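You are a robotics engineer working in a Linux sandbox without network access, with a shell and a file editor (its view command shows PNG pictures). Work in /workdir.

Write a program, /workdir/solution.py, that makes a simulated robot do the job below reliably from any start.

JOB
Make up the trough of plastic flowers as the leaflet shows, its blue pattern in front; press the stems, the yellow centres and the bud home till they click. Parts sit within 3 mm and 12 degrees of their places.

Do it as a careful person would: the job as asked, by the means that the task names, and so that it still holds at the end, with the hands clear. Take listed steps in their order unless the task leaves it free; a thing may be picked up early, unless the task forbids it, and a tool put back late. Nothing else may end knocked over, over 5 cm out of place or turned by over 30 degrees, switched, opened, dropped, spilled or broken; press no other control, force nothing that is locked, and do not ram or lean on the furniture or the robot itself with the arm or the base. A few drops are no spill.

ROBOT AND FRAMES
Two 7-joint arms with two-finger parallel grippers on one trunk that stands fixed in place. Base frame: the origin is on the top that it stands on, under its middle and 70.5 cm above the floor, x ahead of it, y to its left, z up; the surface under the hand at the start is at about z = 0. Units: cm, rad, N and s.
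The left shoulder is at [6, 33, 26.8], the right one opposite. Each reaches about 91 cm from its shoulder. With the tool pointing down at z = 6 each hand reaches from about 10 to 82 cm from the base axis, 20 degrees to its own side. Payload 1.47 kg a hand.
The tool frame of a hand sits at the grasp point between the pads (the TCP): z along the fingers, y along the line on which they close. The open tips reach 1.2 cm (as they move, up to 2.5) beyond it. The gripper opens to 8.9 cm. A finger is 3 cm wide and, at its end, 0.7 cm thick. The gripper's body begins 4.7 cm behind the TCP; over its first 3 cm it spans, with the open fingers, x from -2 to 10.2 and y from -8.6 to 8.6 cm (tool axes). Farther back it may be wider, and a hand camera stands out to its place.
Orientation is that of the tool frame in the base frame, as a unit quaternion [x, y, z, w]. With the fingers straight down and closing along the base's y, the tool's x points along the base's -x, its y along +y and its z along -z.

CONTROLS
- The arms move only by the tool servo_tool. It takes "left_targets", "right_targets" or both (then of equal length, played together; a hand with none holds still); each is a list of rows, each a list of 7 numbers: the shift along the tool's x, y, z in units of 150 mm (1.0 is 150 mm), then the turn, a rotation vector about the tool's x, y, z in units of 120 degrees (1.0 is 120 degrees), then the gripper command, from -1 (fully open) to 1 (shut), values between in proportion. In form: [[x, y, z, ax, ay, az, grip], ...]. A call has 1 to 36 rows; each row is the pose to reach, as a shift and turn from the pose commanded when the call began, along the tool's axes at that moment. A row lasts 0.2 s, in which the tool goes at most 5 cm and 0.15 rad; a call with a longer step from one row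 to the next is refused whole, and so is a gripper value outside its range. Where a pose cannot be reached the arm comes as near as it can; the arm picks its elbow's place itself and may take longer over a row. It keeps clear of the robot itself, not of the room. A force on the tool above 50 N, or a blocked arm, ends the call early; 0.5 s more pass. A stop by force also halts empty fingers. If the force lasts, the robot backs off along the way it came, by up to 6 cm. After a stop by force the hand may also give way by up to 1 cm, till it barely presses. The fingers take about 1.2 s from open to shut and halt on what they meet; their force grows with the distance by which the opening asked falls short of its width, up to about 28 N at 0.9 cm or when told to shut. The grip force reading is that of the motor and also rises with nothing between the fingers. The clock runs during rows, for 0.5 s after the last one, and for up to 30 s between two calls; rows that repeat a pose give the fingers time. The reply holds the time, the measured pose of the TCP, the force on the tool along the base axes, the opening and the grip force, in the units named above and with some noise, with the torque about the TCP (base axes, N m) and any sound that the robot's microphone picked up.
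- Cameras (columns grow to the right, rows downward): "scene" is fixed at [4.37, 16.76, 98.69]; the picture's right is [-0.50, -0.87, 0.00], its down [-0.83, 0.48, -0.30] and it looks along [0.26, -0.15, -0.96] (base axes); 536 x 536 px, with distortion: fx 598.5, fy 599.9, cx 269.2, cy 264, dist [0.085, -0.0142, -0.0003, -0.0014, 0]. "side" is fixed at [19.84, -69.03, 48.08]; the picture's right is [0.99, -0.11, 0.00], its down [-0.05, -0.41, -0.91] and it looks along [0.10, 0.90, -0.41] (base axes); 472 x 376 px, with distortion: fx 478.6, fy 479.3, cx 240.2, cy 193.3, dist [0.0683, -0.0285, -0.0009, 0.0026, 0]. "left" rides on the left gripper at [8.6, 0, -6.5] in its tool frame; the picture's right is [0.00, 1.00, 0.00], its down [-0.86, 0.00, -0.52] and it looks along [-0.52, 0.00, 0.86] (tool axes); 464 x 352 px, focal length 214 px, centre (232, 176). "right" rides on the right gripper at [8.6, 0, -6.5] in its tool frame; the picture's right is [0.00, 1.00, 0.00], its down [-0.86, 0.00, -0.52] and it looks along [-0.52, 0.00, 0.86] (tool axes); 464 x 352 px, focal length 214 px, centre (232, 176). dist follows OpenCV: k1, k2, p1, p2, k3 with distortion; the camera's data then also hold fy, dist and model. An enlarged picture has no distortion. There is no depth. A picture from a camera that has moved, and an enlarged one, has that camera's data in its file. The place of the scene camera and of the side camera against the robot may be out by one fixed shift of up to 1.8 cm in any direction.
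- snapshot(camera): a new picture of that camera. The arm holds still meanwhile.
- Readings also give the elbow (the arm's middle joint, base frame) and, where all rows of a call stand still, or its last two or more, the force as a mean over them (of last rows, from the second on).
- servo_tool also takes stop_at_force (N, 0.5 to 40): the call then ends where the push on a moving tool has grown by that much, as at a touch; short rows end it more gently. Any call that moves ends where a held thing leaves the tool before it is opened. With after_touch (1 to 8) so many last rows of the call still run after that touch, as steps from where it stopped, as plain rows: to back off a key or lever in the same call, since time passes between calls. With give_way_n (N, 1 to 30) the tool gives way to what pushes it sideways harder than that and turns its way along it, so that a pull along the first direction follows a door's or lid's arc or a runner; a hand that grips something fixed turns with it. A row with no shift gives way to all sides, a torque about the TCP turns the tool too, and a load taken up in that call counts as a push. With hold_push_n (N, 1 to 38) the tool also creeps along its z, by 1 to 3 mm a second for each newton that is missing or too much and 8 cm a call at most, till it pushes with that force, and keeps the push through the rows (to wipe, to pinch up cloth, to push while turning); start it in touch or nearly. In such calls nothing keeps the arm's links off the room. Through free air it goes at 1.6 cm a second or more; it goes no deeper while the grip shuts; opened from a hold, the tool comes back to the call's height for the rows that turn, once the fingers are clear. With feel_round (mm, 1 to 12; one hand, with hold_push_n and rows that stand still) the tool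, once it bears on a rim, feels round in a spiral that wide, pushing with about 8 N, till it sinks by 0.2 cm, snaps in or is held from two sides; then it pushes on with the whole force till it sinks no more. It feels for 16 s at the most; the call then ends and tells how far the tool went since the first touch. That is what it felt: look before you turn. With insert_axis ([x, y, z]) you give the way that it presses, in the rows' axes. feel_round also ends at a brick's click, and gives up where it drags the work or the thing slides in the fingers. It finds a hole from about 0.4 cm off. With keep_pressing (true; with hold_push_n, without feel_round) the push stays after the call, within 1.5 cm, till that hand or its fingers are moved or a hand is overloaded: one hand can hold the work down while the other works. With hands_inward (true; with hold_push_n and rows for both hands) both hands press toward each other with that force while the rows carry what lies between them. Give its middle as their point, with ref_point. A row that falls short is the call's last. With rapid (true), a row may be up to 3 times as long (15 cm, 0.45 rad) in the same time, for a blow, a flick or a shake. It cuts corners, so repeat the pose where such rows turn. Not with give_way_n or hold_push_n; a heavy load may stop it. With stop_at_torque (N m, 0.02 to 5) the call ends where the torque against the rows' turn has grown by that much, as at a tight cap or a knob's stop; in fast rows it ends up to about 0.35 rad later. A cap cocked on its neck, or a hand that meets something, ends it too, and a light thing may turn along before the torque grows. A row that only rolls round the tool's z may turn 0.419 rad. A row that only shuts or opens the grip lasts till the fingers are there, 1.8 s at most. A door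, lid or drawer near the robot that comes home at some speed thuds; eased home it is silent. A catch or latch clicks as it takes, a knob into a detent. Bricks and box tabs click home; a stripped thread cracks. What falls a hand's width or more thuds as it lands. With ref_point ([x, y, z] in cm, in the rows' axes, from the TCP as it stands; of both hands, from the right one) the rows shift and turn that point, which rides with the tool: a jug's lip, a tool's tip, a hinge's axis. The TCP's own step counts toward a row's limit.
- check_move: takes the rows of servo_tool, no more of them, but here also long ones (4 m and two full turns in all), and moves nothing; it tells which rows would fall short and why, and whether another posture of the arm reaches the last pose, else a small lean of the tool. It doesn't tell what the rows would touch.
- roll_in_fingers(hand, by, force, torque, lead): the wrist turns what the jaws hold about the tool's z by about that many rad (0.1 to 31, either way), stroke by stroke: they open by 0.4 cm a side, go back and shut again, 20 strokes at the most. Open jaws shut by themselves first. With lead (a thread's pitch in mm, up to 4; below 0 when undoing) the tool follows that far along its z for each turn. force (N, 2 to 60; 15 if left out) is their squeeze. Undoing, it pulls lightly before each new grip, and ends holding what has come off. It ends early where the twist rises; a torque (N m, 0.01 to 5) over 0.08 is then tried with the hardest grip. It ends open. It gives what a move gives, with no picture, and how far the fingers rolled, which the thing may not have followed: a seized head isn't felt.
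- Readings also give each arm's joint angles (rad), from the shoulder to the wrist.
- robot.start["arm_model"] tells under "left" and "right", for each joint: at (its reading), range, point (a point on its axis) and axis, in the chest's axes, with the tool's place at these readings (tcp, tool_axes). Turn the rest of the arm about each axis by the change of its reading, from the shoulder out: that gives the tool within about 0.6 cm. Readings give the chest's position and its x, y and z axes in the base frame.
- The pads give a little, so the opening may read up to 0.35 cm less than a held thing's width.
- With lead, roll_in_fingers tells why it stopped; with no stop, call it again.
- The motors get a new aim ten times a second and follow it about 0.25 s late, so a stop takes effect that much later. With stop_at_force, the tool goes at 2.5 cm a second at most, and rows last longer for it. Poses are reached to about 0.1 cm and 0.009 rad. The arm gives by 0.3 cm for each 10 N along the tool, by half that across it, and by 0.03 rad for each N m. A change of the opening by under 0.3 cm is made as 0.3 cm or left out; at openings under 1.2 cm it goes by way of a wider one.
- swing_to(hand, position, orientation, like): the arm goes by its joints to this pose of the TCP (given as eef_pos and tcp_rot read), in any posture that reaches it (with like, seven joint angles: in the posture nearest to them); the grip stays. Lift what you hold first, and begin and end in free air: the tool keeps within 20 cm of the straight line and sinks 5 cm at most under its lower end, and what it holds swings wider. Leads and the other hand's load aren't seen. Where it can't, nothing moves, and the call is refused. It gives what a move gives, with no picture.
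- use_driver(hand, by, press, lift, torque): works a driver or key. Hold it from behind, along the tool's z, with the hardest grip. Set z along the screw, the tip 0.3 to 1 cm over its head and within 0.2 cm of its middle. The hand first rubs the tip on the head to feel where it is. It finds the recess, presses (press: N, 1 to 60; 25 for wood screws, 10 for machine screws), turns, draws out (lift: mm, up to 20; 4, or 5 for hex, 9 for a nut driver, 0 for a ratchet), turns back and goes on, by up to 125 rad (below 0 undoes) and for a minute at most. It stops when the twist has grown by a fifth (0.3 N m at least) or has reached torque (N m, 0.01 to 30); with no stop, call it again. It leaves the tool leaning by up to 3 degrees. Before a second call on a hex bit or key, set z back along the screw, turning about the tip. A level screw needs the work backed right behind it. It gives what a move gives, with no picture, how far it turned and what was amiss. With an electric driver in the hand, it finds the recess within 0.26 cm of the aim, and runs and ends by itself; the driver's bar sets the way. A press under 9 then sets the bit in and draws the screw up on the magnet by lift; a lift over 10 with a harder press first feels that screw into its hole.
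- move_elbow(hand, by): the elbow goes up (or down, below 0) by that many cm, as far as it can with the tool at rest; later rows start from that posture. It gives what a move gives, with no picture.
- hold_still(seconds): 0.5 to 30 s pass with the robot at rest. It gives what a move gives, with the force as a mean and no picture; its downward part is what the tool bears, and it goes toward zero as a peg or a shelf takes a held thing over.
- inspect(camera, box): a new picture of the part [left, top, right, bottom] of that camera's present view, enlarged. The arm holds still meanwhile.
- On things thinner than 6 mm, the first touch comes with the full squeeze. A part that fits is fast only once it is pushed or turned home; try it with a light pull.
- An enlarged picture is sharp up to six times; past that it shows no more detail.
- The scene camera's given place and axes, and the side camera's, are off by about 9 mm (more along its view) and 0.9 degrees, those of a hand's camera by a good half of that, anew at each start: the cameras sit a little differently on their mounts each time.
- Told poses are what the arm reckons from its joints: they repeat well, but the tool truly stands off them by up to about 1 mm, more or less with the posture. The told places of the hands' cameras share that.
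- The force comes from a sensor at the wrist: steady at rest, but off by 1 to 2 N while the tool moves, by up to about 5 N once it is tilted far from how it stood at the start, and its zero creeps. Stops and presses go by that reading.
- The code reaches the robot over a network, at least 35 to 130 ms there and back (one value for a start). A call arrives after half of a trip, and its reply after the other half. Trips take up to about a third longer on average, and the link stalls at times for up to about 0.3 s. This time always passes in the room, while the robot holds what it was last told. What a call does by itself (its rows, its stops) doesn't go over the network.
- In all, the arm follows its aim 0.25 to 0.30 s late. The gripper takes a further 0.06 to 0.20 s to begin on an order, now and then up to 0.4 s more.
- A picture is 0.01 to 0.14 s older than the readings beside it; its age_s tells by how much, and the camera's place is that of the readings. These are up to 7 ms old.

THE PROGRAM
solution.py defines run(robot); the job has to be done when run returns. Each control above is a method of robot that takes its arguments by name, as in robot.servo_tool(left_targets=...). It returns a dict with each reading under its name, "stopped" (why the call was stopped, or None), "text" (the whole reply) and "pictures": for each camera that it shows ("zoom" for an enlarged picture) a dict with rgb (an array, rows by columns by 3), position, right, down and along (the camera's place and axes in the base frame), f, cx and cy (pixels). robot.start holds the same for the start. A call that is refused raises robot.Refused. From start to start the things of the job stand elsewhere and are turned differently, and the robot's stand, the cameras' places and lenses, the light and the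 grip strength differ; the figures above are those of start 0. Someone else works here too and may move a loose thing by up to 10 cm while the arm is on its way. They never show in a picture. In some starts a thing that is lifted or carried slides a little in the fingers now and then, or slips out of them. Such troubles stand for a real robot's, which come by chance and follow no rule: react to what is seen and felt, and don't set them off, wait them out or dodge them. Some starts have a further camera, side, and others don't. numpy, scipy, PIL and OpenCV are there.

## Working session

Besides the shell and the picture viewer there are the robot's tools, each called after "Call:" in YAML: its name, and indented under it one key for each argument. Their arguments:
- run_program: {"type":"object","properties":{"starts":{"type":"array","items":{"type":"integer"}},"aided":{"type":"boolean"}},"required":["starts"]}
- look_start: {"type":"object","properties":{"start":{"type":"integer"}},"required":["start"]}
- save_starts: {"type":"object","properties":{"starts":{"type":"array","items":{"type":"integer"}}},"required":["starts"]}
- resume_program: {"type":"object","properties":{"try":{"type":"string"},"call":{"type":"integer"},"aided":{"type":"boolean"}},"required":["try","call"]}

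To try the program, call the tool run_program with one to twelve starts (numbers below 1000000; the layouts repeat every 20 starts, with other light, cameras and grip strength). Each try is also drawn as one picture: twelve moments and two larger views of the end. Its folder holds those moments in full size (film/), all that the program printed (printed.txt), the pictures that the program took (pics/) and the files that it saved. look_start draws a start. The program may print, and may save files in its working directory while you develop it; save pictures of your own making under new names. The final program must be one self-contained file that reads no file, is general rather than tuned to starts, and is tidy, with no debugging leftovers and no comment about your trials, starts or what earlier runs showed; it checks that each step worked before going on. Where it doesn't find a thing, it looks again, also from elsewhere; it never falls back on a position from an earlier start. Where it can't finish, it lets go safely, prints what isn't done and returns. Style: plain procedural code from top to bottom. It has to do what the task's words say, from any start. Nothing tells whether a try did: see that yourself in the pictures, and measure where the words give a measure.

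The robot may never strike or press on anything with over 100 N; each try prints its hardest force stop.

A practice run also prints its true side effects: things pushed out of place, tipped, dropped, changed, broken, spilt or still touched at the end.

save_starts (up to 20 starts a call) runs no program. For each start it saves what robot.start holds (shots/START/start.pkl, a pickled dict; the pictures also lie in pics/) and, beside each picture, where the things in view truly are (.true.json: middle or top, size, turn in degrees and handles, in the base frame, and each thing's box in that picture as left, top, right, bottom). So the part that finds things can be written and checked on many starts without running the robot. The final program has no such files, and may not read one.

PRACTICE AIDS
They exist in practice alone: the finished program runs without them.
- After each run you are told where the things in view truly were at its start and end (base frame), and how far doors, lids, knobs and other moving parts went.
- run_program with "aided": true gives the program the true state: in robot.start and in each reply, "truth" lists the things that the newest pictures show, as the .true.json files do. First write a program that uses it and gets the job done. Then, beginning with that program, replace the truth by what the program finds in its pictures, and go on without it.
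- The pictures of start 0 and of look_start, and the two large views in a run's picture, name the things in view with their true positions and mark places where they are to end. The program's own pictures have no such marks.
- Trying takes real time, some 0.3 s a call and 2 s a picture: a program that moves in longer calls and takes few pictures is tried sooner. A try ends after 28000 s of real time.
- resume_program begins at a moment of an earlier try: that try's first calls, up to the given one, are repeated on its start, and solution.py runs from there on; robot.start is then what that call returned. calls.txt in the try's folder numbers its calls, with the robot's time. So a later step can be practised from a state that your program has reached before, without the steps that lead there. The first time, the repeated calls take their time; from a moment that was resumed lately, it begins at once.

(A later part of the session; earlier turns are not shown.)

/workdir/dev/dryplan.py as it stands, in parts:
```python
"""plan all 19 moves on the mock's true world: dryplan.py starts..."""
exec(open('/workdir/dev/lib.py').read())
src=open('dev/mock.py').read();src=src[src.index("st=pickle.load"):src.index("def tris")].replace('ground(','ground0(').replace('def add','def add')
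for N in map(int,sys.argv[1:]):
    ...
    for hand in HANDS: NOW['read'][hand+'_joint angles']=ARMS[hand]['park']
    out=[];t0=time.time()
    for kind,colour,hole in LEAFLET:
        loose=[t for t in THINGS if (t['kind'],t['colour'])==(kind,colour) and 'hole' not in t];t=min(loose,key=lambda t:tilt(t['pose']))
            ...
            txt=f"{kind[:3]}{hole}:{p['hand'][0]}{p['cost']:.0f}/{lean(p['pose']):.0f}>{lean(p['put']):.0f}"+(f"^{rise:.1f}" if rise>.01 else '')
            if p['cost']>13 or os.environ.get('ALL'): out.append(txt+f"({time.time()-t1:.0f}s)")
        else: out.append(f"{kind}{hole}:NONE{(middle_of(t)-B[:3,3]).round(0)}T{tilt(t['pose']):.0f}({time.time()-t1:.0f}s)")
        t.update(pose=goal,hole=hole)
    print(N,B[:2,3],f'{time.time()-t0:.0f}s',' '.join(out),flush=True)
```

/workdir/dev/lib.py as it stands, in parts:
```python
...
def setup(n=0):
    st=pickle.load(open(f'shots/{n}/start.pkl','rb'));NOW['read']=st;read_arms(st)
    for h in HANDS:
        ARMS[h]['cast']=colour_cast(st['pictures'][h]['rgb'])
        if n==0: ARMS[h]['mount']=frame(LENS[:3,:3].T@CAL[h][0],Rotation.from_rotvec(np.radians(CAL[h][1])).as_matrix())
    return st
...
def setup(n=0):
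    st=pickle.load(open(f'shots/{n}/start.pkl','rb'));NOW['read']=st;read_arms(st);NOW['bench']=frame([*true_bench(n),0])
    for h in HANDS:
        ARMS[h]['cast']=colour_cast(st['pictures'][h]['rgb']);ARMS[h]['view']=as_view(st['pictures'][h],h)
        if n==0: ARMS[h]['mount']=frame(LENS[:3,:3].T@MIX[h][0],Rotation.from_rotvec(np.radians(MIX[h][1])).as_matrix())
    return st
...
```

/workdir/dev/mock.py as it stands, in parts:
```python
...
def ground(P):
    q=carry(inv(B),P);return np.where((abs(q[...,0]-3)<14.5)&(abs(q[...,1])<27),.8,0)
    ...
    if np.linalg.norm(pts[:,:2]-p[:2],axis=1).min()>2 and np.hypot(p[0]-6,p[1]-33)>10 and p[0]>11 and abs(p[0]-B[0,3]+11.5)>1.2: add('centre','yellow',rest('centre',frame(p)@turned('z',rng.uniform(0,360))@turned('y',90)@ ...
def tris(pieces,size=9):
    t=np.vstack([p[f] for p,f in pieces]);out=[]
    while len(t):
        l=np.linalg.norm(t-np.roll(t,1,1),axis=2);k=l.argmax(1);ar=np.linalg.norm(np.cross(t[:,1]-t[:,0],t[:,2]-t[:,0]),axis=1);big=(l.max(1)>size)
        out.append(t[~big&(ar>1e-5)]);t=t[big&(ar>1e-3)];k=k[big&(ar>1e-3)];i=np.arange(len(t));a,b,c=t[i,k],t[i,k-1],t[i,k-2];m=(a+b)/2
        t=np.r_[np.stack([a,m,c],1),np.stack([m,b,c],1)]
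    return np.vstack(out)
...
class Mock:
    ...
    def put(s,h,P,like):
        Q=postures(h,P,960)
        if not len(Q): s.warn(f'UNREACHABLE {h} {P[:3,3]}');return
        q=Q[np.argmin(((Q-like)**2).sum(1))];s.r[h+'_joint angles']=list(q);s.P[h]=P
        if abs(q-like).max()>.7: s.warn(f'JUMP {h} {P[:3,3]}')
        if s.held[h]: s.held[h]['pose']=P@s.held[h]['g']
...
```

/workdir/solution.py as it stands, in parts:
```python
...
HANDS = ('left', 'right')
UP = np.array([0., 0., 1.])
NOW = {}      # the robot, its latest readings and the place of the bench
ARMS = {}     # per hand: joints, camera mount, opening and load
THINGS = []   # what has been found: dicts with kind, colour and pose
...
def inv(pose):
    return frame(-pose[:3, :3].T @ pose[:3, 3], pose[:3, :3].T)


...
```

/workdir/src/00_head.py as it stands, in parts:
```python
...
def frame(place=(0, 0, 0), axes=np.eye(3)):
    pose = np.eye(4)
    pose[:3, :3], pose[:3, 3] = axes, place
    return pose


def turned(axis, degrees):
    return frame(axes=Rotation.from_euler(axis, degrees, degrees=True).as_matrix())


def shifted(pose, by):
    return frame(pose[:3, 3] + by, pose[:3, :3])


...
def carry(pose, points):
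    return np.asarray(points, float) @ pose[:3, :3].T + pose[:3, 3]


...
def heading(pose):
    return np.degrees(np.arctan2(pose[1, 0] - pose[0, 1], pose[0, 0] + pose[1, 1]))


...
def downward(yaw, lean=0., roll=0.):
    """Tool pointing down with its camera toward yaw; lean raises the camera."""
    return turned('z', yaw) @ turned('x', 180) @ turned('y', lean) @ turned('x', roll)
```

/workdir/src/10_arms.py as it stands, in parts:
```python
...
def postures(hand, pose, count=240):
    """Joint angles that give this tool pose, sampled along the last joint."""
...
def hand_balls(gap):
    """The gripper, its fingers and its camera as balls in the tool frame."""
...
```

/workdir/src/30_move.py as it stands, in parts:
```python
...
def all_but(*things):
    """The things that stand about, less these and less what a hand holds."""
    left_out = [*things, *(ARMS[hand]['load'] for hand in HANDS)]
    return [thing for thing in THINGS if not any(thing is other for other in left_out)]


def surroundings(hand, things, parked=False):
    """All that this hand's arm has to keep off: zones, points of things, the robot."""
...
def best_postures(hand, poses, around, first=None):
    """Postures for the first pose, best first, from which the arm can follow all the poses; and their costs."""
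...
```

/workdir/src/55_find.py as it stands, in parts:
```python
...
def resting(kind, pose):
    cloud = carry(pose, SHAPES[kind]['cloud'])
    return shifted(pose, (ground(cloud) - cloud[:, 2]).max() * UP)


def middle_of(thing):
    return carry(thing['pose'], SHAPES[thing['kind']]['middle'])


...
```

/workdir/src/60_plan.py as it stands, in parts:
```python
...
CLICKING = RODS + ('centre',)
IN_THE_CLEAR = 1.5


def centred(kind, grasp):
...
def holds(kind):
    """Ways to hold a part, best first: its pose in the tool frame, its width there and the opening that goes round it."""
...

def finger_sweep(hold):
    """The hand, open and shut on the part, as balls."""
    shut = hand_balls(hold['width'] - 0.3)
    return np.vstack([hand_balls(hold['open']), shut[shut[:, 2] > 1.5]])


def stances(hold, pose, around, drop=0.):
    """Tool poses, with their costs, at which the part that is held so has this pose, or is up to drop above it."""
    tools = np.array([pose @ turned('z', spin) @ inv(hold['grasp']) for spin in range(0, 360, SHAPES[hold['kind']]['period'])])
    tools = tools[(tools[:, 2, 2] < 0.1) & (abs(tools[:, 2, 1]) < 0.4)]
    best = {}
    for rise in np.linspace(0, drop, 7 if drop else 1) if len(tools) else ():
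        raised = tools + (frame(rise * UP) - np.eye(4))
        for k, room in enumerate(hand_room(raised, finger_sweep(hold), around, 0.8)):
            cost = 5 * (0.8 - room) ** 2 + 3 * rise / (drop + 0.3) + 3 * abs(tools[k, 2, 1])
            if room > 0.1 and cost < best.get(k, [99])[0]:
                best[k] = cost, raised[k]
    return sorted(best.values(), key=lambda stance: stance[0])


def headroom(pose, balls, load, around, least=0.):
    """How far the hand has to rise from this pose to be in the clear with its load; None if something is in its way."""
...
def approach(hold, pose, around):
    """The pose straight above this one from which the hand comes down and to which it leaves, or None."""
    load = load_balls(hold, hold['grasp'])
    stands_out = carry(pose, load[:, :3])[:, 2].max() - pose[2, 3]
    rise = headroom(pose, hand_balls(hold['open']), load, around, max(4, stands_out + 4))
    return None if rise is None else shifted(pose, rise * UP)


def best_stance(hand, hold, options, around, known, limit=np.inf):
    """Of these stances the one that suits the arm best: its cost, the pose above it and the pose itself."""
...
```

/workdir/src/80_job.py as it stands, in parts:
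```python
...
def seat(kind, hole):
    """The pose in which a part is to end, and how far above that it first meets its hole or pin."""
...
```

```bash
cd /workdir; python - <<'E'
s=open('/workdir/src/60_plan.py').read()
s=s.replace('''def finger_sweep(hold):
    """The hand, open and shut on the part, as balls."""
    shut = hand_balls(hold['width'] - 0.3)
    return np.vstack([hand_balls(hold['open']), shut[shut[:, 2] > 1.5]])


def stances(hold, pose, around, drop=0.):
    """Tool poses, with their costs, at which the part that is held so has this pose, or is up to drop above it."""
''','''def stances(hold, pose, around, drop=None):
    """Tool poses, with their costs, to take the part in this pose; or to let it go there, at most drop too high."""
    shut = hand_balls(hold['width'] - 0.3)
    balls = np.vstack([hand_balls(hold['open'] if drop is None else hold['width'] + LET_GO), shut[shut[:, 2] > 1.5]])
''').replace("finger_sweep(hold), around, 0.8","balls, around, 0.8").replace("3 * rise / (drop + 0.3)","3 * rise / ((drop or 0) + 0.3)").replace("np.linspace(0, drop, 7 if drop else 1)","np.linspace(0, drop or 0, 7 if drop else 1)")
s=s.replace("IN_THE_CLEAR = 1.5\n","IN_THE_CLEAR = 1.5\nLET_GO = 0.45\n")
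s=s.replace("rise = headroom(pose, hand_balls(hold['open']), load,","rise = headroom(pose, hand_balls(hold['width'] + LET_GO), load,")
open('/workdir/src/60_plan.py','w').write(s)
s=open('/workdir/dev/dryplan.py').read()
s=s.replace("""        else: out.append(""","""        else:
          def pick():
            A={h:surroundings(h,all_but(t),parked=True) for h in HANDS};kn={};b=(99,'')
            for h in holds(kind):
                o=stances(h,t['pose'],A['left'])
                for hd in HANDS:
                    c,_,P=best_stance(hd,h,o,A[hd],kn,b[0]-h['cost'])
                    if P is not None: b=(c+h['cost'],hd[0])
            return f'{b[1]}{b[0]:.0f}'
          now=[w['pose'] for w in W];res=[pick()]
          for S in (S1,S0):
            for w,P in zip(W,S): w['pose']=P
            res.append(pick())
          for w,P in zip(W,now): w['pose']=P
          out.append(str(res))
          out.append(""").replace("    out=[];t0=time.time()\n","    out=[];t0=time.time();S0=S1=[w['pose'] for w in W]\n").replace("        t.update(pose=goal,hole=hole)\n","        t.update(pose=goal,hole=hole)\n        if kind=='long': S1=[w['pose'] for w in W]\n").replace("p['cost']>13","p['cost']>17")
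open('/workdir/dev/dryplan.py','w').write(s)
E
export OMP_NUM_THREADS=1 OPENBLAS_NUM_THREADS=1; (python dev/dryplan.py 0 1 2 3 4 5 6 7 8 9 > /tmp/a.txt 2>&1 & python dev/dryplan.py 10 11 12 13 14 15 16 17 18 19 > /tmp/b.txt 2>&1; wait); cat /tmp/a.txt /tmp/b.txt | sed 's/([0-9]*s)//g'
```

```text
0 [30.5  8. ] 22s lea2:l19/30>30 lea1:l19/-30>-30^3.0 ['l18', 'l18', 'l18'] centre0:NONE[-14.  20.   1.]T90 cen2:r18/-0>-90^0.6 cen1:r22/0>90^0.6
1 [30.5 18. ] 28s lea0:l23/30>30 lea1:l22/30>30^0.5 ['99', '99', '99'] small1:NONE[ 9. -5.  2.]T0 ['l22', 'l22', 'l22'] centre0:NONE[-14.  19.   1.]T90 cen2:l28/0>-90^0.6 cen1:l28/-0>90^0.6
2 [30.5 18. ] 32s lea0:l23/30>30 ['l17', 'l17', 'l17'] leaf1:NONE[-12.  22.   1.]T6 cal0:l22/30>30 ['l13', 'l13', 'l13'] centre0:NONE[-7. -7.  2.]T90 ['l9', 'l9', 'l9'] centre2:NONE[-14.  -5.   1.]T90 cen1:l23/-0>-90^0.6
3 [30.5 13. ] 33s ['99', '99', '99'] leaf0:NONE[-5. 25.  2.]T0 lea2:l18/30>30 lea1:l18/-30>-30^3.0 cen0:l31/-0>-90^0.6 cen2:l22/-0>-90^0.6 ['l11', 'l11', 'l11'] centre1:NONE[-15.   9.   1.]T90
4 [25.5 23. ] 35s lea2:l20/30>30 lea1:l19/-30>-30^3.0 ['99', '99', '99'] calyx2:NONE[-10.   8.   1.]T0 ['99', '99', '99'] centre0:NONE[-9. 13.  2.]T90 ['99', 'l13', 'l13'] centre2:NONE[-8.  2.  2.]T90 cen1:l24/0>90^0.6
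5 [25.5  8. ] 27s lea2:l20/30>30 lea1:l18/-30>-30^3.0 ['l19', 'l19', 'l19'] centre0:NONE[-3. 14.  2.]T90 ['99', 'r13', 'r13'] centre2:NONE[-10.  -7.   2.]T90 cen1:l31/0>-90^0.6
6 [30.5 18. ] 33s lea2:l19/30>30 lea1:l17/-30>-30^3.0 ['l10', 'l10', 'l10'] centre0:NONE[-4. 20.  2.]T90 ['99', '99', '99'] centre2:NONE[-7.  6.  2.]T90 ['l19', 'l17', 'l17'] centre1:NONE[-13.   7.   1.]T90
7 [30.5 13. ] 25s lea2:l18/30>30 lea1:l18/-30>-30^3.0 cen0:l31/-0>-90^0.6 cen2:l25/-0>-90^0.6 cen1:l20/0>90^0.6
8 [30.5 13. ] 23s lea2:l18/30>30 lea1:l18/-30>-30^3.0 ['99', '99', '99'] centre0:NONE[-7. -5.  2.]T90 ['99', '99', '99'] centre2:NONE[-13.  18.   1.]T90 cen1:l20/0>90^0.6
9 [30.5  8. ] 28s lea2:l19/30>30 lea1:r19/-30>-30^3.0 ['99', '99', '99'] calyx0:NONE[ 9. -6.  1.]T0 cal1:r18/25>60 ['r8', 'r8', 'r8'] centre0:NONE[-5. 16.  2.]T90 cen2:r18/0>90^0.6 cen1:l24/0>-90^0.6
10 [30.5 13. ] 24s lea1:l25/-30>-30^2.5 ['l23', 'l23', 'l23'] centre0:NONE[-12.  -1.   1.]T90 ['l15', 'l15', 'l15'] centre2:NONE[-7. -8.  2.]T90 cen1:l30/-0>90^0.6
11 [30.5  8. ] 24s lea2:l19/30>30 lea1:r17/-30>-30^3.0 ['r7', 'r7', 'r7'] centre0:NONE[-10. -15.   2.]T90 cen2:r26/-0>-90^0.6 cen1:r22/-0>90^0.6
12 [30.5 13. ] 29s lea2:l18/30>30 lea1:l18/-30>-30^3.0 cen0:l36/0>90^0.6 ['r17', 'r17', 'r17'] centre2:NONE[-14.  16.   1.]T90 cen1:l19/0>90^0.6
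13 [30.5 13. ] 30s ['99', '99', '99'] leaf0:NONE[-10.  23.   2.]T0 cen0:l36/0>90^0.6 cen2:l18/0>-90^0.6
14 [30.5 13. ] 25s lea0:l22/30>30 ['99', '99', '99'] leaf1:NONE[-14.  22.   1.]T76 cal1:l18/4>-45 cen0:l30/0>90^0.6 cen2:r23/0>90^0.6 cen1:r18/0>90^0.6
15 [25.5  8. ] 27s lea2:l20/30>30 lea1:l18/-30>-30^3.0 cal0:l21/15>15 ['l15', 'l15', 'l15'] centre0:NONE[-2. 16.  2.]T90 ['99', '99', '99'] centre2:NONE[-13. -14.   1.]T90 ['l16', 'l13', 'l12'] centre1:NONE[-7. 11.  2.]T90
16 [30.5 13. ] 24s lea2:l18/30>30 lea1:l18/-30>-30^3.0 cen0:l29/-0>-90^0.6 cen2:l23/-0>-90^0.6 cen1:l26/-0>90^0.6
17 [30.5 13. ] 29s lea0:l22/30>30 cen0:l37/-0>90^0.6 ['r14', 'r14', 'r14'] centre1:NONE[-16.  -7.   1.]T90
18 [30.5 23. ] 28s lea0:l18/0>0 lea2:l21/30>30 sma0:l20/-13>-30^0.9 ['l10', 'l10', 'l10'] centre0:NONE[-10.  18.   2.]T90 ['r8', 'r7', 'r6'] centre2:NONE[-13. -12.   1.]T90 cen1:l22/0>90^0.6
19 [30.5  8. ] 28s lea1:l19/-30>-30^3.0 ['99', '99', '99'] small1:NONE[ 9. -9.  2.]T0 cen0:l27/15>-75^0.4 cen2:r22/0>90^0.6 cen1:r18/0>90^0.6
```

```bash
cd /workdir; cat > dev/why.py <<'E'
exec(open('/workdir/dev/lib.py').read())
src=open('dev/mock.py').read();src=src[src.index("st=pickle.load"):src.index("def tris")].replace('ground(','ground0(')
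lean=lambda P:round(np.degrees(np.arctan2(P[2,0],-P[2,2])));yaw=lambda P:round(np.degrees(np.arctan2(P[0,1],-P[1,1])))%360
def world(n,upto=0):
    global N,rng
    N=n;rng=np.random.default_rng(N);setup(N);exec(src,globals());THINGS[:]=W
    NOW.update(unknown=[],whim=0,chance=np.random.default_rng(0));NOW['read']=dict(NOW['read'])
    if N==15: TR['pose']=B@frame([0,0,.8])@turned('z',-90)
    for hand, place in zip(HANDS, ([22, 52, 55], [28, -38, 42])):
        ARMS[hand]['park'] = best_postures(hand, [shifted(downward(150), place)], surroundings(hand, []))[0][0]
    for hand in HANDS: NOW['read'][hand+'_joint angles']=ARMS[hand]['park']
    for kind,colour,hole in LEAFLET[:upto]:
        t=[t for t in THINGS if (t['kind'],t['colour'])==(kind,colour) and 'hole' not in t][0];t.update(pose=seat(kind,hole)[0],hole=hole)
def near(x,y): return min(W,key=lambda t:np.linalg.norm(middle_of(t)[:2]-B[:2,3]-[x,y]))
def why(t,pose=None,drop=None,mx=14):
    A={h:surroundings(h,all_but(t),parked=True) for h in HANDS};res={}
    for h in holds(t['kind']):
        for c,P in stances(h,t['pose'] if pose is None else pose,A['left'],drop):
            k=(lean(P),yaw(P))
            if k not in res or res[k][0]>c+h['cost']: res[k]=(c+h['cost'],h,P)
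    out={}
    for k in sorted(res):
        c,h,P=res[k];s=''
        for hd in HANDS:
            n=len(postures(hd,P));b=best_postures(hd,[shifted(P,6*UP),P],A[hd])[1]
            s+=f'{hd[0]}{b[0]:.0f}' if len(b) else hd[0].upper() if n else ''
        out.setdefault(k[0],[]).append(f"{k[1]}:{c:.0f}{s}{'' if approach(h,P,A['left']) is not None else '!'}")
    for k,v in out.items(): print('  lean',k,' '.join(v[:24]))
E
cat > /tmp/w.py <<'E'
exec(open('/workdir/dev/why.py').read())
world(0,15);t=[t for t in W if t['kind']=='centre'][0]
for hole in(0,1): print('put',hole);why(t,seat('centre',hole)[0],0.6)
t['pose']=B@frame([-8,-12,1.6])@turned('z',40)@turned('y',90);print('pick');why(t)
E
python /tmp/w.py
```

```text
put 0
  lean -90 0:7L 15:11L 30:7L 45:7L 60:7L 75:8L 90:8L 105:8L 120:7L 135:7LR 150:7LR 165:11LR 180:7LR 195:7LR 210:7LR! 330:7LR! 345:7LR
  lean -75 0:6LR 15:6l7 30:6l5 45:6L 60:6L 75:6L 90:6L 105:6L 120:6L 135:6R 150:6R 165:6LR 180:6LR 195:6LR! 345:6l6r7!
  lean -60 0:5l1r2 15:5l4 30:5l7 45:5L 60:5L 75:5L 90:5L 105:5L 120:5LR 135:5R 150:5R 165:5LR 180:5LR
  lean -45 0:4l2r2 15:4l4r2 30:4l6 45:4l8 60:4L 75:4L 90:4L 105:4LR 120:4l9R 135:4l7R 150:4l8R 165:4l10R 180:4l9R
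  lean -30 15:4l2r2 30:4l3r2 45:4l4r3 60:4l5r4 75:4l5r4 90:4l5r3 105:4l6r3 120:4l5r3 135:4l4r5 150:4l4r7 165:4l4r7 240:11l2r4 300:11l1r2
  lean -15 15:11l1r2 30:4l1r2 45:4l2r2 60:4l2r2 75:4l2r2 90:4l2r2 105:4l2r2 120:4l3r2 135:4l3r2 150:4l4r2 165:11l4r2 225:4l2r2 240:5l2r3 300:5l1r2 315:4l1r2
  lean 0 45:4l1r1 60:4l1r1 75:5l1r1 90:5l1r1 105:5l1r1 120:4l1r1 135:4l2r1 225:4l2r2 240:4l2r3 255:5l2r4 270:5l1r2 285:5l1r2 300:4l1r2 315:4l1r2
  lean 15 45:4l1r2 60:4l1r2 75:5l1r2 90:4l1r1 105:5l1r2 120:4l2r1 135:4l2r1 195:11l2r1 210:4l2r1 225:4l2r2 240:4l2r3 255:4l2r4 270:4l2r3 285:4l3r2 300:4l3r2 315:4l3r2 330:4l3r2 345:11l2r2
  lean 30 60:11l1r2 75:6l1r2 90:8l1r2 105:6l2r3 120:11l2r2 195:4l3r1 210:4l4r2 225:4l4r3 240:4l5r4 255:4l5R 270:4l6r9 285:4l6r5 300:4l4r3 315:4l4r5 330:4l4r7 345:4l4r7
  lean 45 0:4l9R 180:4l3r1 195:4l6r2 210:4l5 225:4l7 240:4L 255:4L 270:4L 285:4LR 300:4l11r11 315:4l7R 330:4l8R 345:4l9R
  lean 60 0:5LR 180:5l3r2 195:5l7 210:5l7 225:5l11 240:5L 255:5L 270:5L 285:5L 300:5LR 315:5R 330:5R 345:5LR
  lean 75 0:6LR 15:6LR! 165:6l8r6! 180:6LR 195:6l8 210:6l6 225:6L 240:6L 255:6L 270:6L 285:6L 300:6L 315:6R 330:6R 345:6LR
  lean 90 0:7LR 15:7LR 30:7LR! 150:7LR! 165:7LR 180:7L 195:11L 210:7L 225:7L 240:7L 255:8L 270:8L 285:8L 300:7L 315:7LR 330:7LR 345:11LR
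put 1
  lean -90 0:7LR 15:11L 30:7l6 45:7L 135:7R 150:7LR 165:11LR 180:7LR 195:7LR 210:7LR 225:7LR 240:8l4R! 300:7l2r3! 315:7l5r5 330:7LR 345:7LR
  lean -75 0:6l3r4 15:6l2R 30:6l4 45:6L 60:6L 120:6l11R 135:6R 150:6l14R 165:6LR 180:6LR 195:6LR 210:6LR 225:6LR 240:6l4r6 300:6l2r3 315:6l1r2 330:6l1r2 345:6l2r3
  lean -60 0:5l1r2 15:5l1r2 30:5l4 45:5l7 60:5l6 75:5L 90:5l6 105:5Lr7 120:5l5R 135:5l6R 150:5l8R 165:5l7R 180:5LR 195:5LR 210:5LR 225:5l9r8 240:5l5r4 255:7l3r3 285:7l2r2 300:5l1r3 315:5l1r2 330:5l1r2 345:5l1r2
  lean -45 0:4l1r2 15:4l2r2 30:4l2r2 45:4l2R 60:4l3R 75:4l2R 90:4l3r4 105:4l5r3 120:4l4r4 135:4l4R 150:4l5r8 165:4l6R 180:4LR 195:4LR 210:4Lr7 225:4l6r2 240:4l3r2 255:4l3r3 270:4l2r3 285:4l2r2 300:4l1r2 315:4l1r3 330:4l1r2 345:4l1r2
  lean -30 0:4l1r2 15:4l1r2 30:4l1r2 45:4l1r2 60:4l1r2 75:4l1r2 90:4l2r2 105:4l2r2 120:4l3r2 135:4l3r3 150:4l3r3 165:4l2r4 180:4l2r3 195:4l2r2 210:4l3r1 225:4l2r1 240:4l2r3 255:4l2r2 270:4l2r2 285:4l3r2 300:4l2r2 315:4l2r3 330:4l3r2 345:4l2r2
  lean -15 0:5l1r2 15:4l1r2 30:4l1r2 45:4l1r1 60:4l1r1 75:4l1r1 90:4l1r1 105:4l1r2 120:4l2r2 135:4l2r2 150:4l2r3 165:4l2r2 180:5l2r1 195:4l2r1 210:4l2r1 225:4l2r2 240:4l2r3 255:5l2r3 270:4l2r2 285:5l1r2 300:4l1r2 315:4l1r2 330:4l1r2 345:4l1r2
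  lean 0 0:5l1r2 15:4l1r3 30:4l1r3 45:4l1r3 60:4l1r2 75:5l1r2 90:5l1r2 105:5l1r3 120:4l2r3 135:4l3r2 150:5l3r2 165:5l2r2 180:5l2r3 195:4l2r3 210:4l2r2 225:4l2r3 240:4l1r3 255:5l1r4 270:5l1r3 285:5l1r2 300:4l1r3 315:4l1r3 330:5l1r3 345:5l1r3
  lean 15 0:5l1r2 15:4l1r2 30:4l1r1 45:4l1r1 60:4l1r1 75:5l1r1 90:4l1r1 105:5l2r1 120:4l2r1 135:4l4r2 150:4l3r3 165:4l2r1 180:5l2r1 195:4l2r1 210:4l2r2 225:4l2r3 240:4l2r3 255:4l2r4 270:4l2r2 285:4l2r2 300:4l1r2 315:4l1r3 330:4l1r4 345:4l1r3
  lean 30 0:4l2r4 15:4l2r3 30:4l2r2 45:4l2r2 60:4l1r1 75:4l1r1 90:4l2r2 105:4l3r1 120:4l4r2 135:4l4r3 150:4l4r1 165:4l3r1 180:4l2r1 195:4l2r1 210:4l2r2 225:4l2r2 240:4l2r3 255:4l2r5 270:4l2r3 285:4l2r2 300:4l3r3 315:4l2r3 330:4l2r4 345:4l2r4
  lean 45 0:4LR 15:4LR 30:4Lr7 45:4l6r3 60:4l3r2 75:4l3r2 90:4l2r2 105:4l3r2 120:4l3r2 135:4l4r2 150:4l3r1 165:4l3r1 180:4l2r1 195:4l3r1 210:4l2r2 225:4l3R 240:4l3R 255:4l3R 270:4l3r8 285:4l4r5 300:4l3r5 315:4l4R 330:4l5r8 345:4l5R
  lean 60 0:5LR 15:5LR 30:5LR 45:5l11r8 60:5l6r3 75:5l3r4 90:5l2r3 105:5l3r2 120:5l4r3 135:5l4r2 150:5l3r1 165:5l3r1 180:5l2r2 195:5l2r2 210:5l5 225:5l8 240:5l6 255:5l8 270:5l7 285:5Lr9 300:5l6R 315:5l6R 330:5l9R 345:5l6R
  lean 75 0:6LR 15:6LR 30:6LR 45:6LR 60:6l6r3 75:6l3r3 90:6l4r3 105:6l4r3 120:6l3r3 135:6l3r2 150:6l3r2 165:6l3r2 180:6l4r3 195:6l3R 210:6l6 225:6L 240:6L 255:6L 270:6L 285:6LR 300:6l14R 315:6R 330:6l15R 345:6LR
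  lean 90 0:7LR 15:7LR 30:7LR 45:7LR 60:8l6R 120:7l4r3 135:7l6r5 165:7LR 180:7LR 195:11L 210:7l7 225:7L 240:7L 255:8L 270:8L 285:8L 300:7LR 315:7R 330:7LR 345:11LR
pick
  lean 0 220:4LR!
```

```bash
cd /workdir; cat > /tmp/w.py <<'E'
exec(open('/workdir/dev/why.py').read())
world(0,15);t=[t for t in W if t['kind']=='centre'][0]
for h in holds('centre'):
    if round(np.degrees(np.arctan2(h['grasp'][0,2],-h['grasp'][2,2])))in(-45,45): print(lean(inv(h['grasp'])),round(h['cost'],1),carry(h['grasp'],[0,0,1.15]),round(h['width'],2))
t['pose']=resting('centre',B@frame([0,-19,1.6])@turned('z',40)@turned('y',90));print('pick');why(t)
E
python /tmp/w.py
```

```text
-45 1.5 [0.    0.    1.469] 1.61
45 1.5 [0.    0.    1.469] 1.61
-45 1.9 [ 0.97  -0.     1.469] 1.61
-45 1.9 [-0.97   0.     1.469] 1.61
45 1.9 [0.97  0.    1.469] 1.61
45 1.9 [-0.97  -0.     1.469] 1.61
-45 2.1 [ 0.    -0.     1.919] 1.61
45 2.1 [ 0.    -0.     1.919] 1.61
-45 2.5 [ 0.97  -0.     1.919] 1.61
-45 2.5 [-0.97  -0.     1.919] 1.61
45 2.5 [ 0.97  -0.     1.919] 1.61
45 2.5 [-0.97  -0.     1.919] 1.61
-45 5.3 [ 0.    -0.     2.131] 1.61
45 5.3 [ 0.    -0.     2.131] 1.61
-45 5.7 [ 1.182 -0.     2.131] 1.61
-45 5.7 [-1.182 -0.     2.131] 1.61
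45 5.7 [ 1.182 -0.     2.131] 1.61
45 5.7 [-1.182 -0.     2.131] 1.61
-45 8.1 [ 0.    -0.     2.317] 1.61
45 8.1 [ 0.    -0.     2.317] 1.61
-45 8.5 [ 1.367 -0.     2.317] 1.61
-45 8.5 [-1.367  0.     2.317] 1.59
45 8.5 [1.367 0.    2.317] 1.59
45 8.5 [-1.367 -0.     2.317] 1.61
pick
  lean -30 40:5l8r5
  lean -15 40:5l6r5
  lean 0 40:4l2r3 220:4l3r5
  lean 15 220:5l6r7
  lean 30 220:5l8r6
  lean 45 220:10LR
```

```bash
cd /workdir; cat > /tmp/w.py <<'E'
exec(open('/workdir/dev/why.py').read())
for k in('small','calyx'): GRIPS[k]=(*GRIPS[k][:3],[0,9,18,27,36,45,54,63],GRIPS[k][4])
for n,x,y in((1,9,-5),(9,9,-6),(19,9,-9)):
    for up in(0,3):
        world(n,up);t=near(x,y);print(n,up,t['kind'],middle_of(t)-B[:3,3],round(heading(t['pose'])));why(t)
for n,x,y in((3,-5,25),(13,-10,23),(4,-10,8),(2,-12,22)):
    world(n,3);t=near(x,y);print(n,t['kind'],middle_of(t),round(heading(t['pose'])));why(t)
E
python /tmp/w.py 2>&1 | cut -c1-260
```

```text
long green stem 0 small [ 8.7  -4.8   1.73] 83
  lean 0 353:2LR!
  lean 15 2:2l3r3 353:3l3r2!
Traceback (most recent call last):
  File "/tmp/w.py", line 5, in <module>
    world(n,up);t=near(x,y);print(n,up,t['kind'],middle_of(t)-B[:3,3],round(heading(t['pose'])));why(t)
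    ~~~~~^^^^^^
  File "<string>", line 6, in world
  File "numpy/random/_generator.pyx", line 5082, in numpy.random._generator.default_rng
  File "numpy/random/_pcg64.pyx", line 123, in numpy.random._pcg64.PCG64.__init__
  File "numpy/random/bit_generator.pyx", line 535, in numpy.random.bit_generator.BitGenerator.__init__
  File "numpy/random/bit_generator.pyx", line 307, in numpy.random.bit_generator.SeedSequence.__init__
TypeError: SeedSequence expects int or sequence of ints for entropy not long green stem
```

```bash
cd /workdir; sed -i 's/for n,x,y in/for nn,x,y in/; s/world(n,/world(nn,/; s/print(n,/print(nn,/' /tmp/w.py; python /tmp/w.py 2>&1 | cut -c1-260
```

```text
1 0 small [ 8.7  -4.8   1.73] 83
  lean 0 353:2LR!
  lean 15 2:2l3r3 353:3l3r2!
1 3 small [ 8.7  -4.8   1.73] 83
  lean 0 353:2LR!
  lean 15 2:2l10r7 353:3l9r7!
9 0 calyx [ 9.1  -6.    1.38] 56
  lean 15 2:4l3r3! 11:3l3r3!
9 3 calyx [ 9.1  -6.    1.38] 56
19 0 small [ 8.6  -8.8   1.73] -166
  lean 15 329:6l2r3 338:2l2r3 347:2l2r2! 356:3l3r3!
19 3 small [ 8.6  -8.8   1.73] -166
  lean 15 329:6LR
3 medium [30.5  5.5 11.9] -90
  lean -90 30:3L 150:3l14R 165:3l13R 180:3LR 195:3LR 210:3LR 225:3Lr11 240:3l6r10 255:3l6r8 270:3l6r8 285:3l5r7 300:3l5r6 315:3l4r5 330:3LR
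  lean -75 30:3l5 150:3LR 165:3LR 180:3LR 195:3LR 210:3LR 225:3Lr10 240:3l3r12 255:3l2r4 270:3l2r5 285:3l2r4 300:3l2r3 315:3l1r3 330:3l4r5
  lean -60 15:10l5r5 30:3l2r3 150:3l7R 165:2LR 180:2LR 195:2LR 210:2LR 225:2l8r7 240:2l3r5 255:2l2r4 270:2l2r3 285:2l2r4 300:2l1r3 315:2l1r2 330:2l2r3 345:10l4r5
  lean -45 15:2l3r3 30:6l2r2 150:6l6R 165:2l9R 180:2LR 195:2LR 210:2l9r7 225:2l4r4 240:2l3r4 255:2l2r4 270:2l2r3 285:2l1r3 300:2l1r3 315:2l1r3 330:2l1r2 345:2l2r3
  lean -30 15:1l2r1 30:2l2r1 60:10l2r1 75:9l2r2 90:7l3r3 105:9l3r2 120:10l3r2 150:2l4r3 165:1l3r4 180:1l3r3 195:1l3r2 210:1l3r2 225:1l2r2 240:1l2r3 255:1l2r2 270:1l2r2 285:1l2r2 300:1l1r3 315:1l1r2 330:1l1r2 345:1l1r2
  lean -15 0:1l1r2 15:1l1r2 30:1l1r1 45:1l1r1 60:1l1r1 75:1l1r1 90:1l2r2 105:1l2r1 120:1l2r2 135:1l3r2 150:1l2r4 165:1l2r2 180:1l2r1 195:1l2r1 210:1l2r1 225:1l2r2 240:1l2r3 255:1l2r2 270:1l2r2 285:1l2r2 300:1l1r2 315:1l2r2 330:1l2r4 345:1l1r2
  lean 0 0:0l1r2 15:0l1r2 30:0l1r1 45:0l1r2 60:0l1r2 75:3l1r2 105:3l2r1 120:0l2r1 135:0l4r2 150:0l3r2 165:0l2r2 180:0l2r1 195:0l2r1 210:0l2r2 225:0l2r3 240:0l2r3 255:0l1r3 270:0l1r3 285:0l1r2 300:0l1r2 315:0l1r2 330:0l1r2 345:0l1r2
  lean 15 0:1l1r2 15:1l1r2 30:1l1r2 45:1l1r2 60:1l1r1 75:1l1r1 90:2l1r1 105:1l3r1 120:1l4r2 135:1l5r2 150:1l4r3 165:1l2r1 180:1l2r1 195:1l2r1 210:1l2r2 225:1l2r3 240:1l2r3 255:3l2r3 270:8l2r2 285:3l2r2 300:1l2r2 315:1l2r2 330:1l2r3 345:1l2r2
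  lean 30 0:1l2r4 15:1l2r2 30:1l3r2 45:1l2r2 60:1l2r2 75:1l2r2 90:1l2r2 105:1l3r2 120:1l4r2 135:1l4r2 150:1l3r1 165:1l3r1 180:1l2r1 195:1l2r1 210:2l2r2 240:10l2r3 300:10l3r3 330:2l3r4 345:1l3r4
  lean 45 0:2LR 15:2LR 30:2l8r8 45:2l6r4 60:2l4r3 75:2l3r4 90:2l2r3 105:2l3r2 120:2l4r2 135:2l3r2 150:2l3r1 165:2l4r2 180:6l3r2 195:2l3r2 210:6l3r2 330:6l6R 345:2l9R
  lean 60 0:2LR 15:2LR 30:2LR 45:2l10r7 60:2l4r3 75:2l3r4 90:2l4r3 105:2l4r3 120:2l3r3 135:2l3r2 150:2l3r3 165:10l5r5 195:10l5r5 210:3l3r2 330:3l6R 345:2LR
  lean 75 0:3LR 15:3LR 30:3LR 45:3Lr10 60:3l4r10 75:3l5r6 90:3l6r4 105:3l5r3 120:3l4r3 135:3l5r2 150:3l7r5 210:3l6 330:3l15R 345:3LR
  lean 90 0:3LR 15:3LR 30:3LR 45:3Lr11 60:3l8r11 75:3l8r9 90:3l8r9 105:3l7r7 120:3l7r7 135:3l6r5 150:3LR 210:3L 330:3l15R 345:3l12R
13 small [21.2   7.7   1.73] -175
  lean -45 113:10LR 122:5R 131:4LR 140:5l14R 149:5l14R 158:5LR! 221:5LR! 230:5LR! 239:4LR 248:8l7r9
  lean -30 122:3l12R 131:3l11R 140:3LR 149:3LR 158:3l10R 167:3LR 176:3LR! 212:3LR! 221:3LR 230:3LR 239:3l9r10
  lean -15 122:5l7r5 131:2l7r4 140:1l6r4 149:1l6r5 158:1l7r6 167:1l8r7 176:1l9r8! 185:2l8r8! 194:2l7r7! 203:2l7r8! 212:1l7r8! 221:1l6r7 230:2l6r6 239:6l6r5
  lean 0 5:1l3r3 14:0l2r3 140:6l4r3 149:0l3r3 158:0l3r3 167:0l3r3 176:0l3r3 185:0l3r3 194:0l3r3 203:0l3r3 212:0l3r3 221:6l3r3 320:6l3r3 329:2l3r3
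  lean 15 5:1l8r9 14:1l8r9 23:1l7r9 32:1l6r8 41:1l6r7 50:2l6r7 59:6l6r6 149:6l7r6 158:2l8r6 167:6l7r6 176:2l7r6 185:1l7r6 194:1l7r6 203:2l7r6 212:7l7r5 302:5l7r7 311:2l7r7 320:1l6r6 329:1l6r5 338:1l7r7 347:2l8r8 356:1l8r9
  lean 30 5:3LR! 14:3LR! 23:3LR 32:3LR 41:3LR 50:3LR 59:3l12r10 302:3l13R 311:3l12R 320:3LR 329:3LR 338:3l10R 347:3LR 356:3LR
  lean 45 41:4LR! 50:3LR! 59:3LR 68:7l9r7 293:7LR 302:3LR 311:3LR 320:3l14R 329:3l14R 338:3LR!
  lean 60 59:3LR! 68:3l8R 77:10l5R 293:4LR 302:3LR 311:3LR 320:3LR 329:3l12R 338:3LR!
  lean 75 59:12LR! 68:11l9r14 293:11LR 302:11LR 311:11LR 320:11LR 329:11l10R 338:11LR!
4 centre [17.983 24.875  1.605] -9
  lean 0 171:4l9R 351:10l10R
2 centre [16.853 12.855  0.805] -67
  lean -30 293:7l2r4
  lean -15 293:8l3r6
  lean 0 113:8l9r6 293:8l9r8
  lean 15 113:8l7r4
  lean 30 113:7l7r4
  lean 45 113:7l4r5
```

```bash
cd /workdir; python - <<'E'
s=open('dev/why.py').read()
s=s.replace("""    global N,rng
    N=n;rng=np.random.default_rng(N);setup(N);exec(src,globals());THINGS[:]=W""","""    global W,B,TR
    N=n;setup(N);G=dict(globals(),N=n,rng=np.random.default_rng(N));exec(src,G);W,B,TR=G['W'],G['B'],G['TR'];THINGS[:]=W""").replace("v[:24]","v[:8]")
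open('dev/why.py','w').write(s)
E
cat > /tmp/w.py <<'E'
exec(open('/workdir/dev/why.py').read())
for k in('small','calyx'): GRIPS[k]=(*GRIPS[k][:3],[0,9,18,27,36,45,54,63],GRIPS[k][4])
for nn,x,y in((3,-5,25),(13,-10,23),(4,-10,8),(2,-12,22)):
    world(nn,3);t=near(x,y);print(nn,t['kind'],middle_of(t),round(heading(t['pose'])));why(t)
E
python /tmp/w.py 2>&1 | cut -c1-200
```

```text
3 leaf [25.6  37.8   1.67] -4
  lean -45 176:8!
  lean 45 356:8!
13 leaf [20.5  36.4   1.67] -156
  lean -15 24:6L!
  lean 0 24:1l9R!
  lean 15 24:2R 204:2L!
4 calyx [15.9  30.6   1.38] 174
  lean -15 39:9l11R
  lean 0 30:2LR 210:2LR! 219:9LR
  lean 15 219:9l11R
  lean 60 75:8LR
2 leaf [18.1   39.7    1.004] -178
  lean -30 2:7L
  lean -15 2:7L 182:10L
  lean 0 2:6l13 182:6l11
  lean 15 2:6L 182:7L
  lean 30 182:7L
  lean 45 182:7L
  lean 60 182:8L
```

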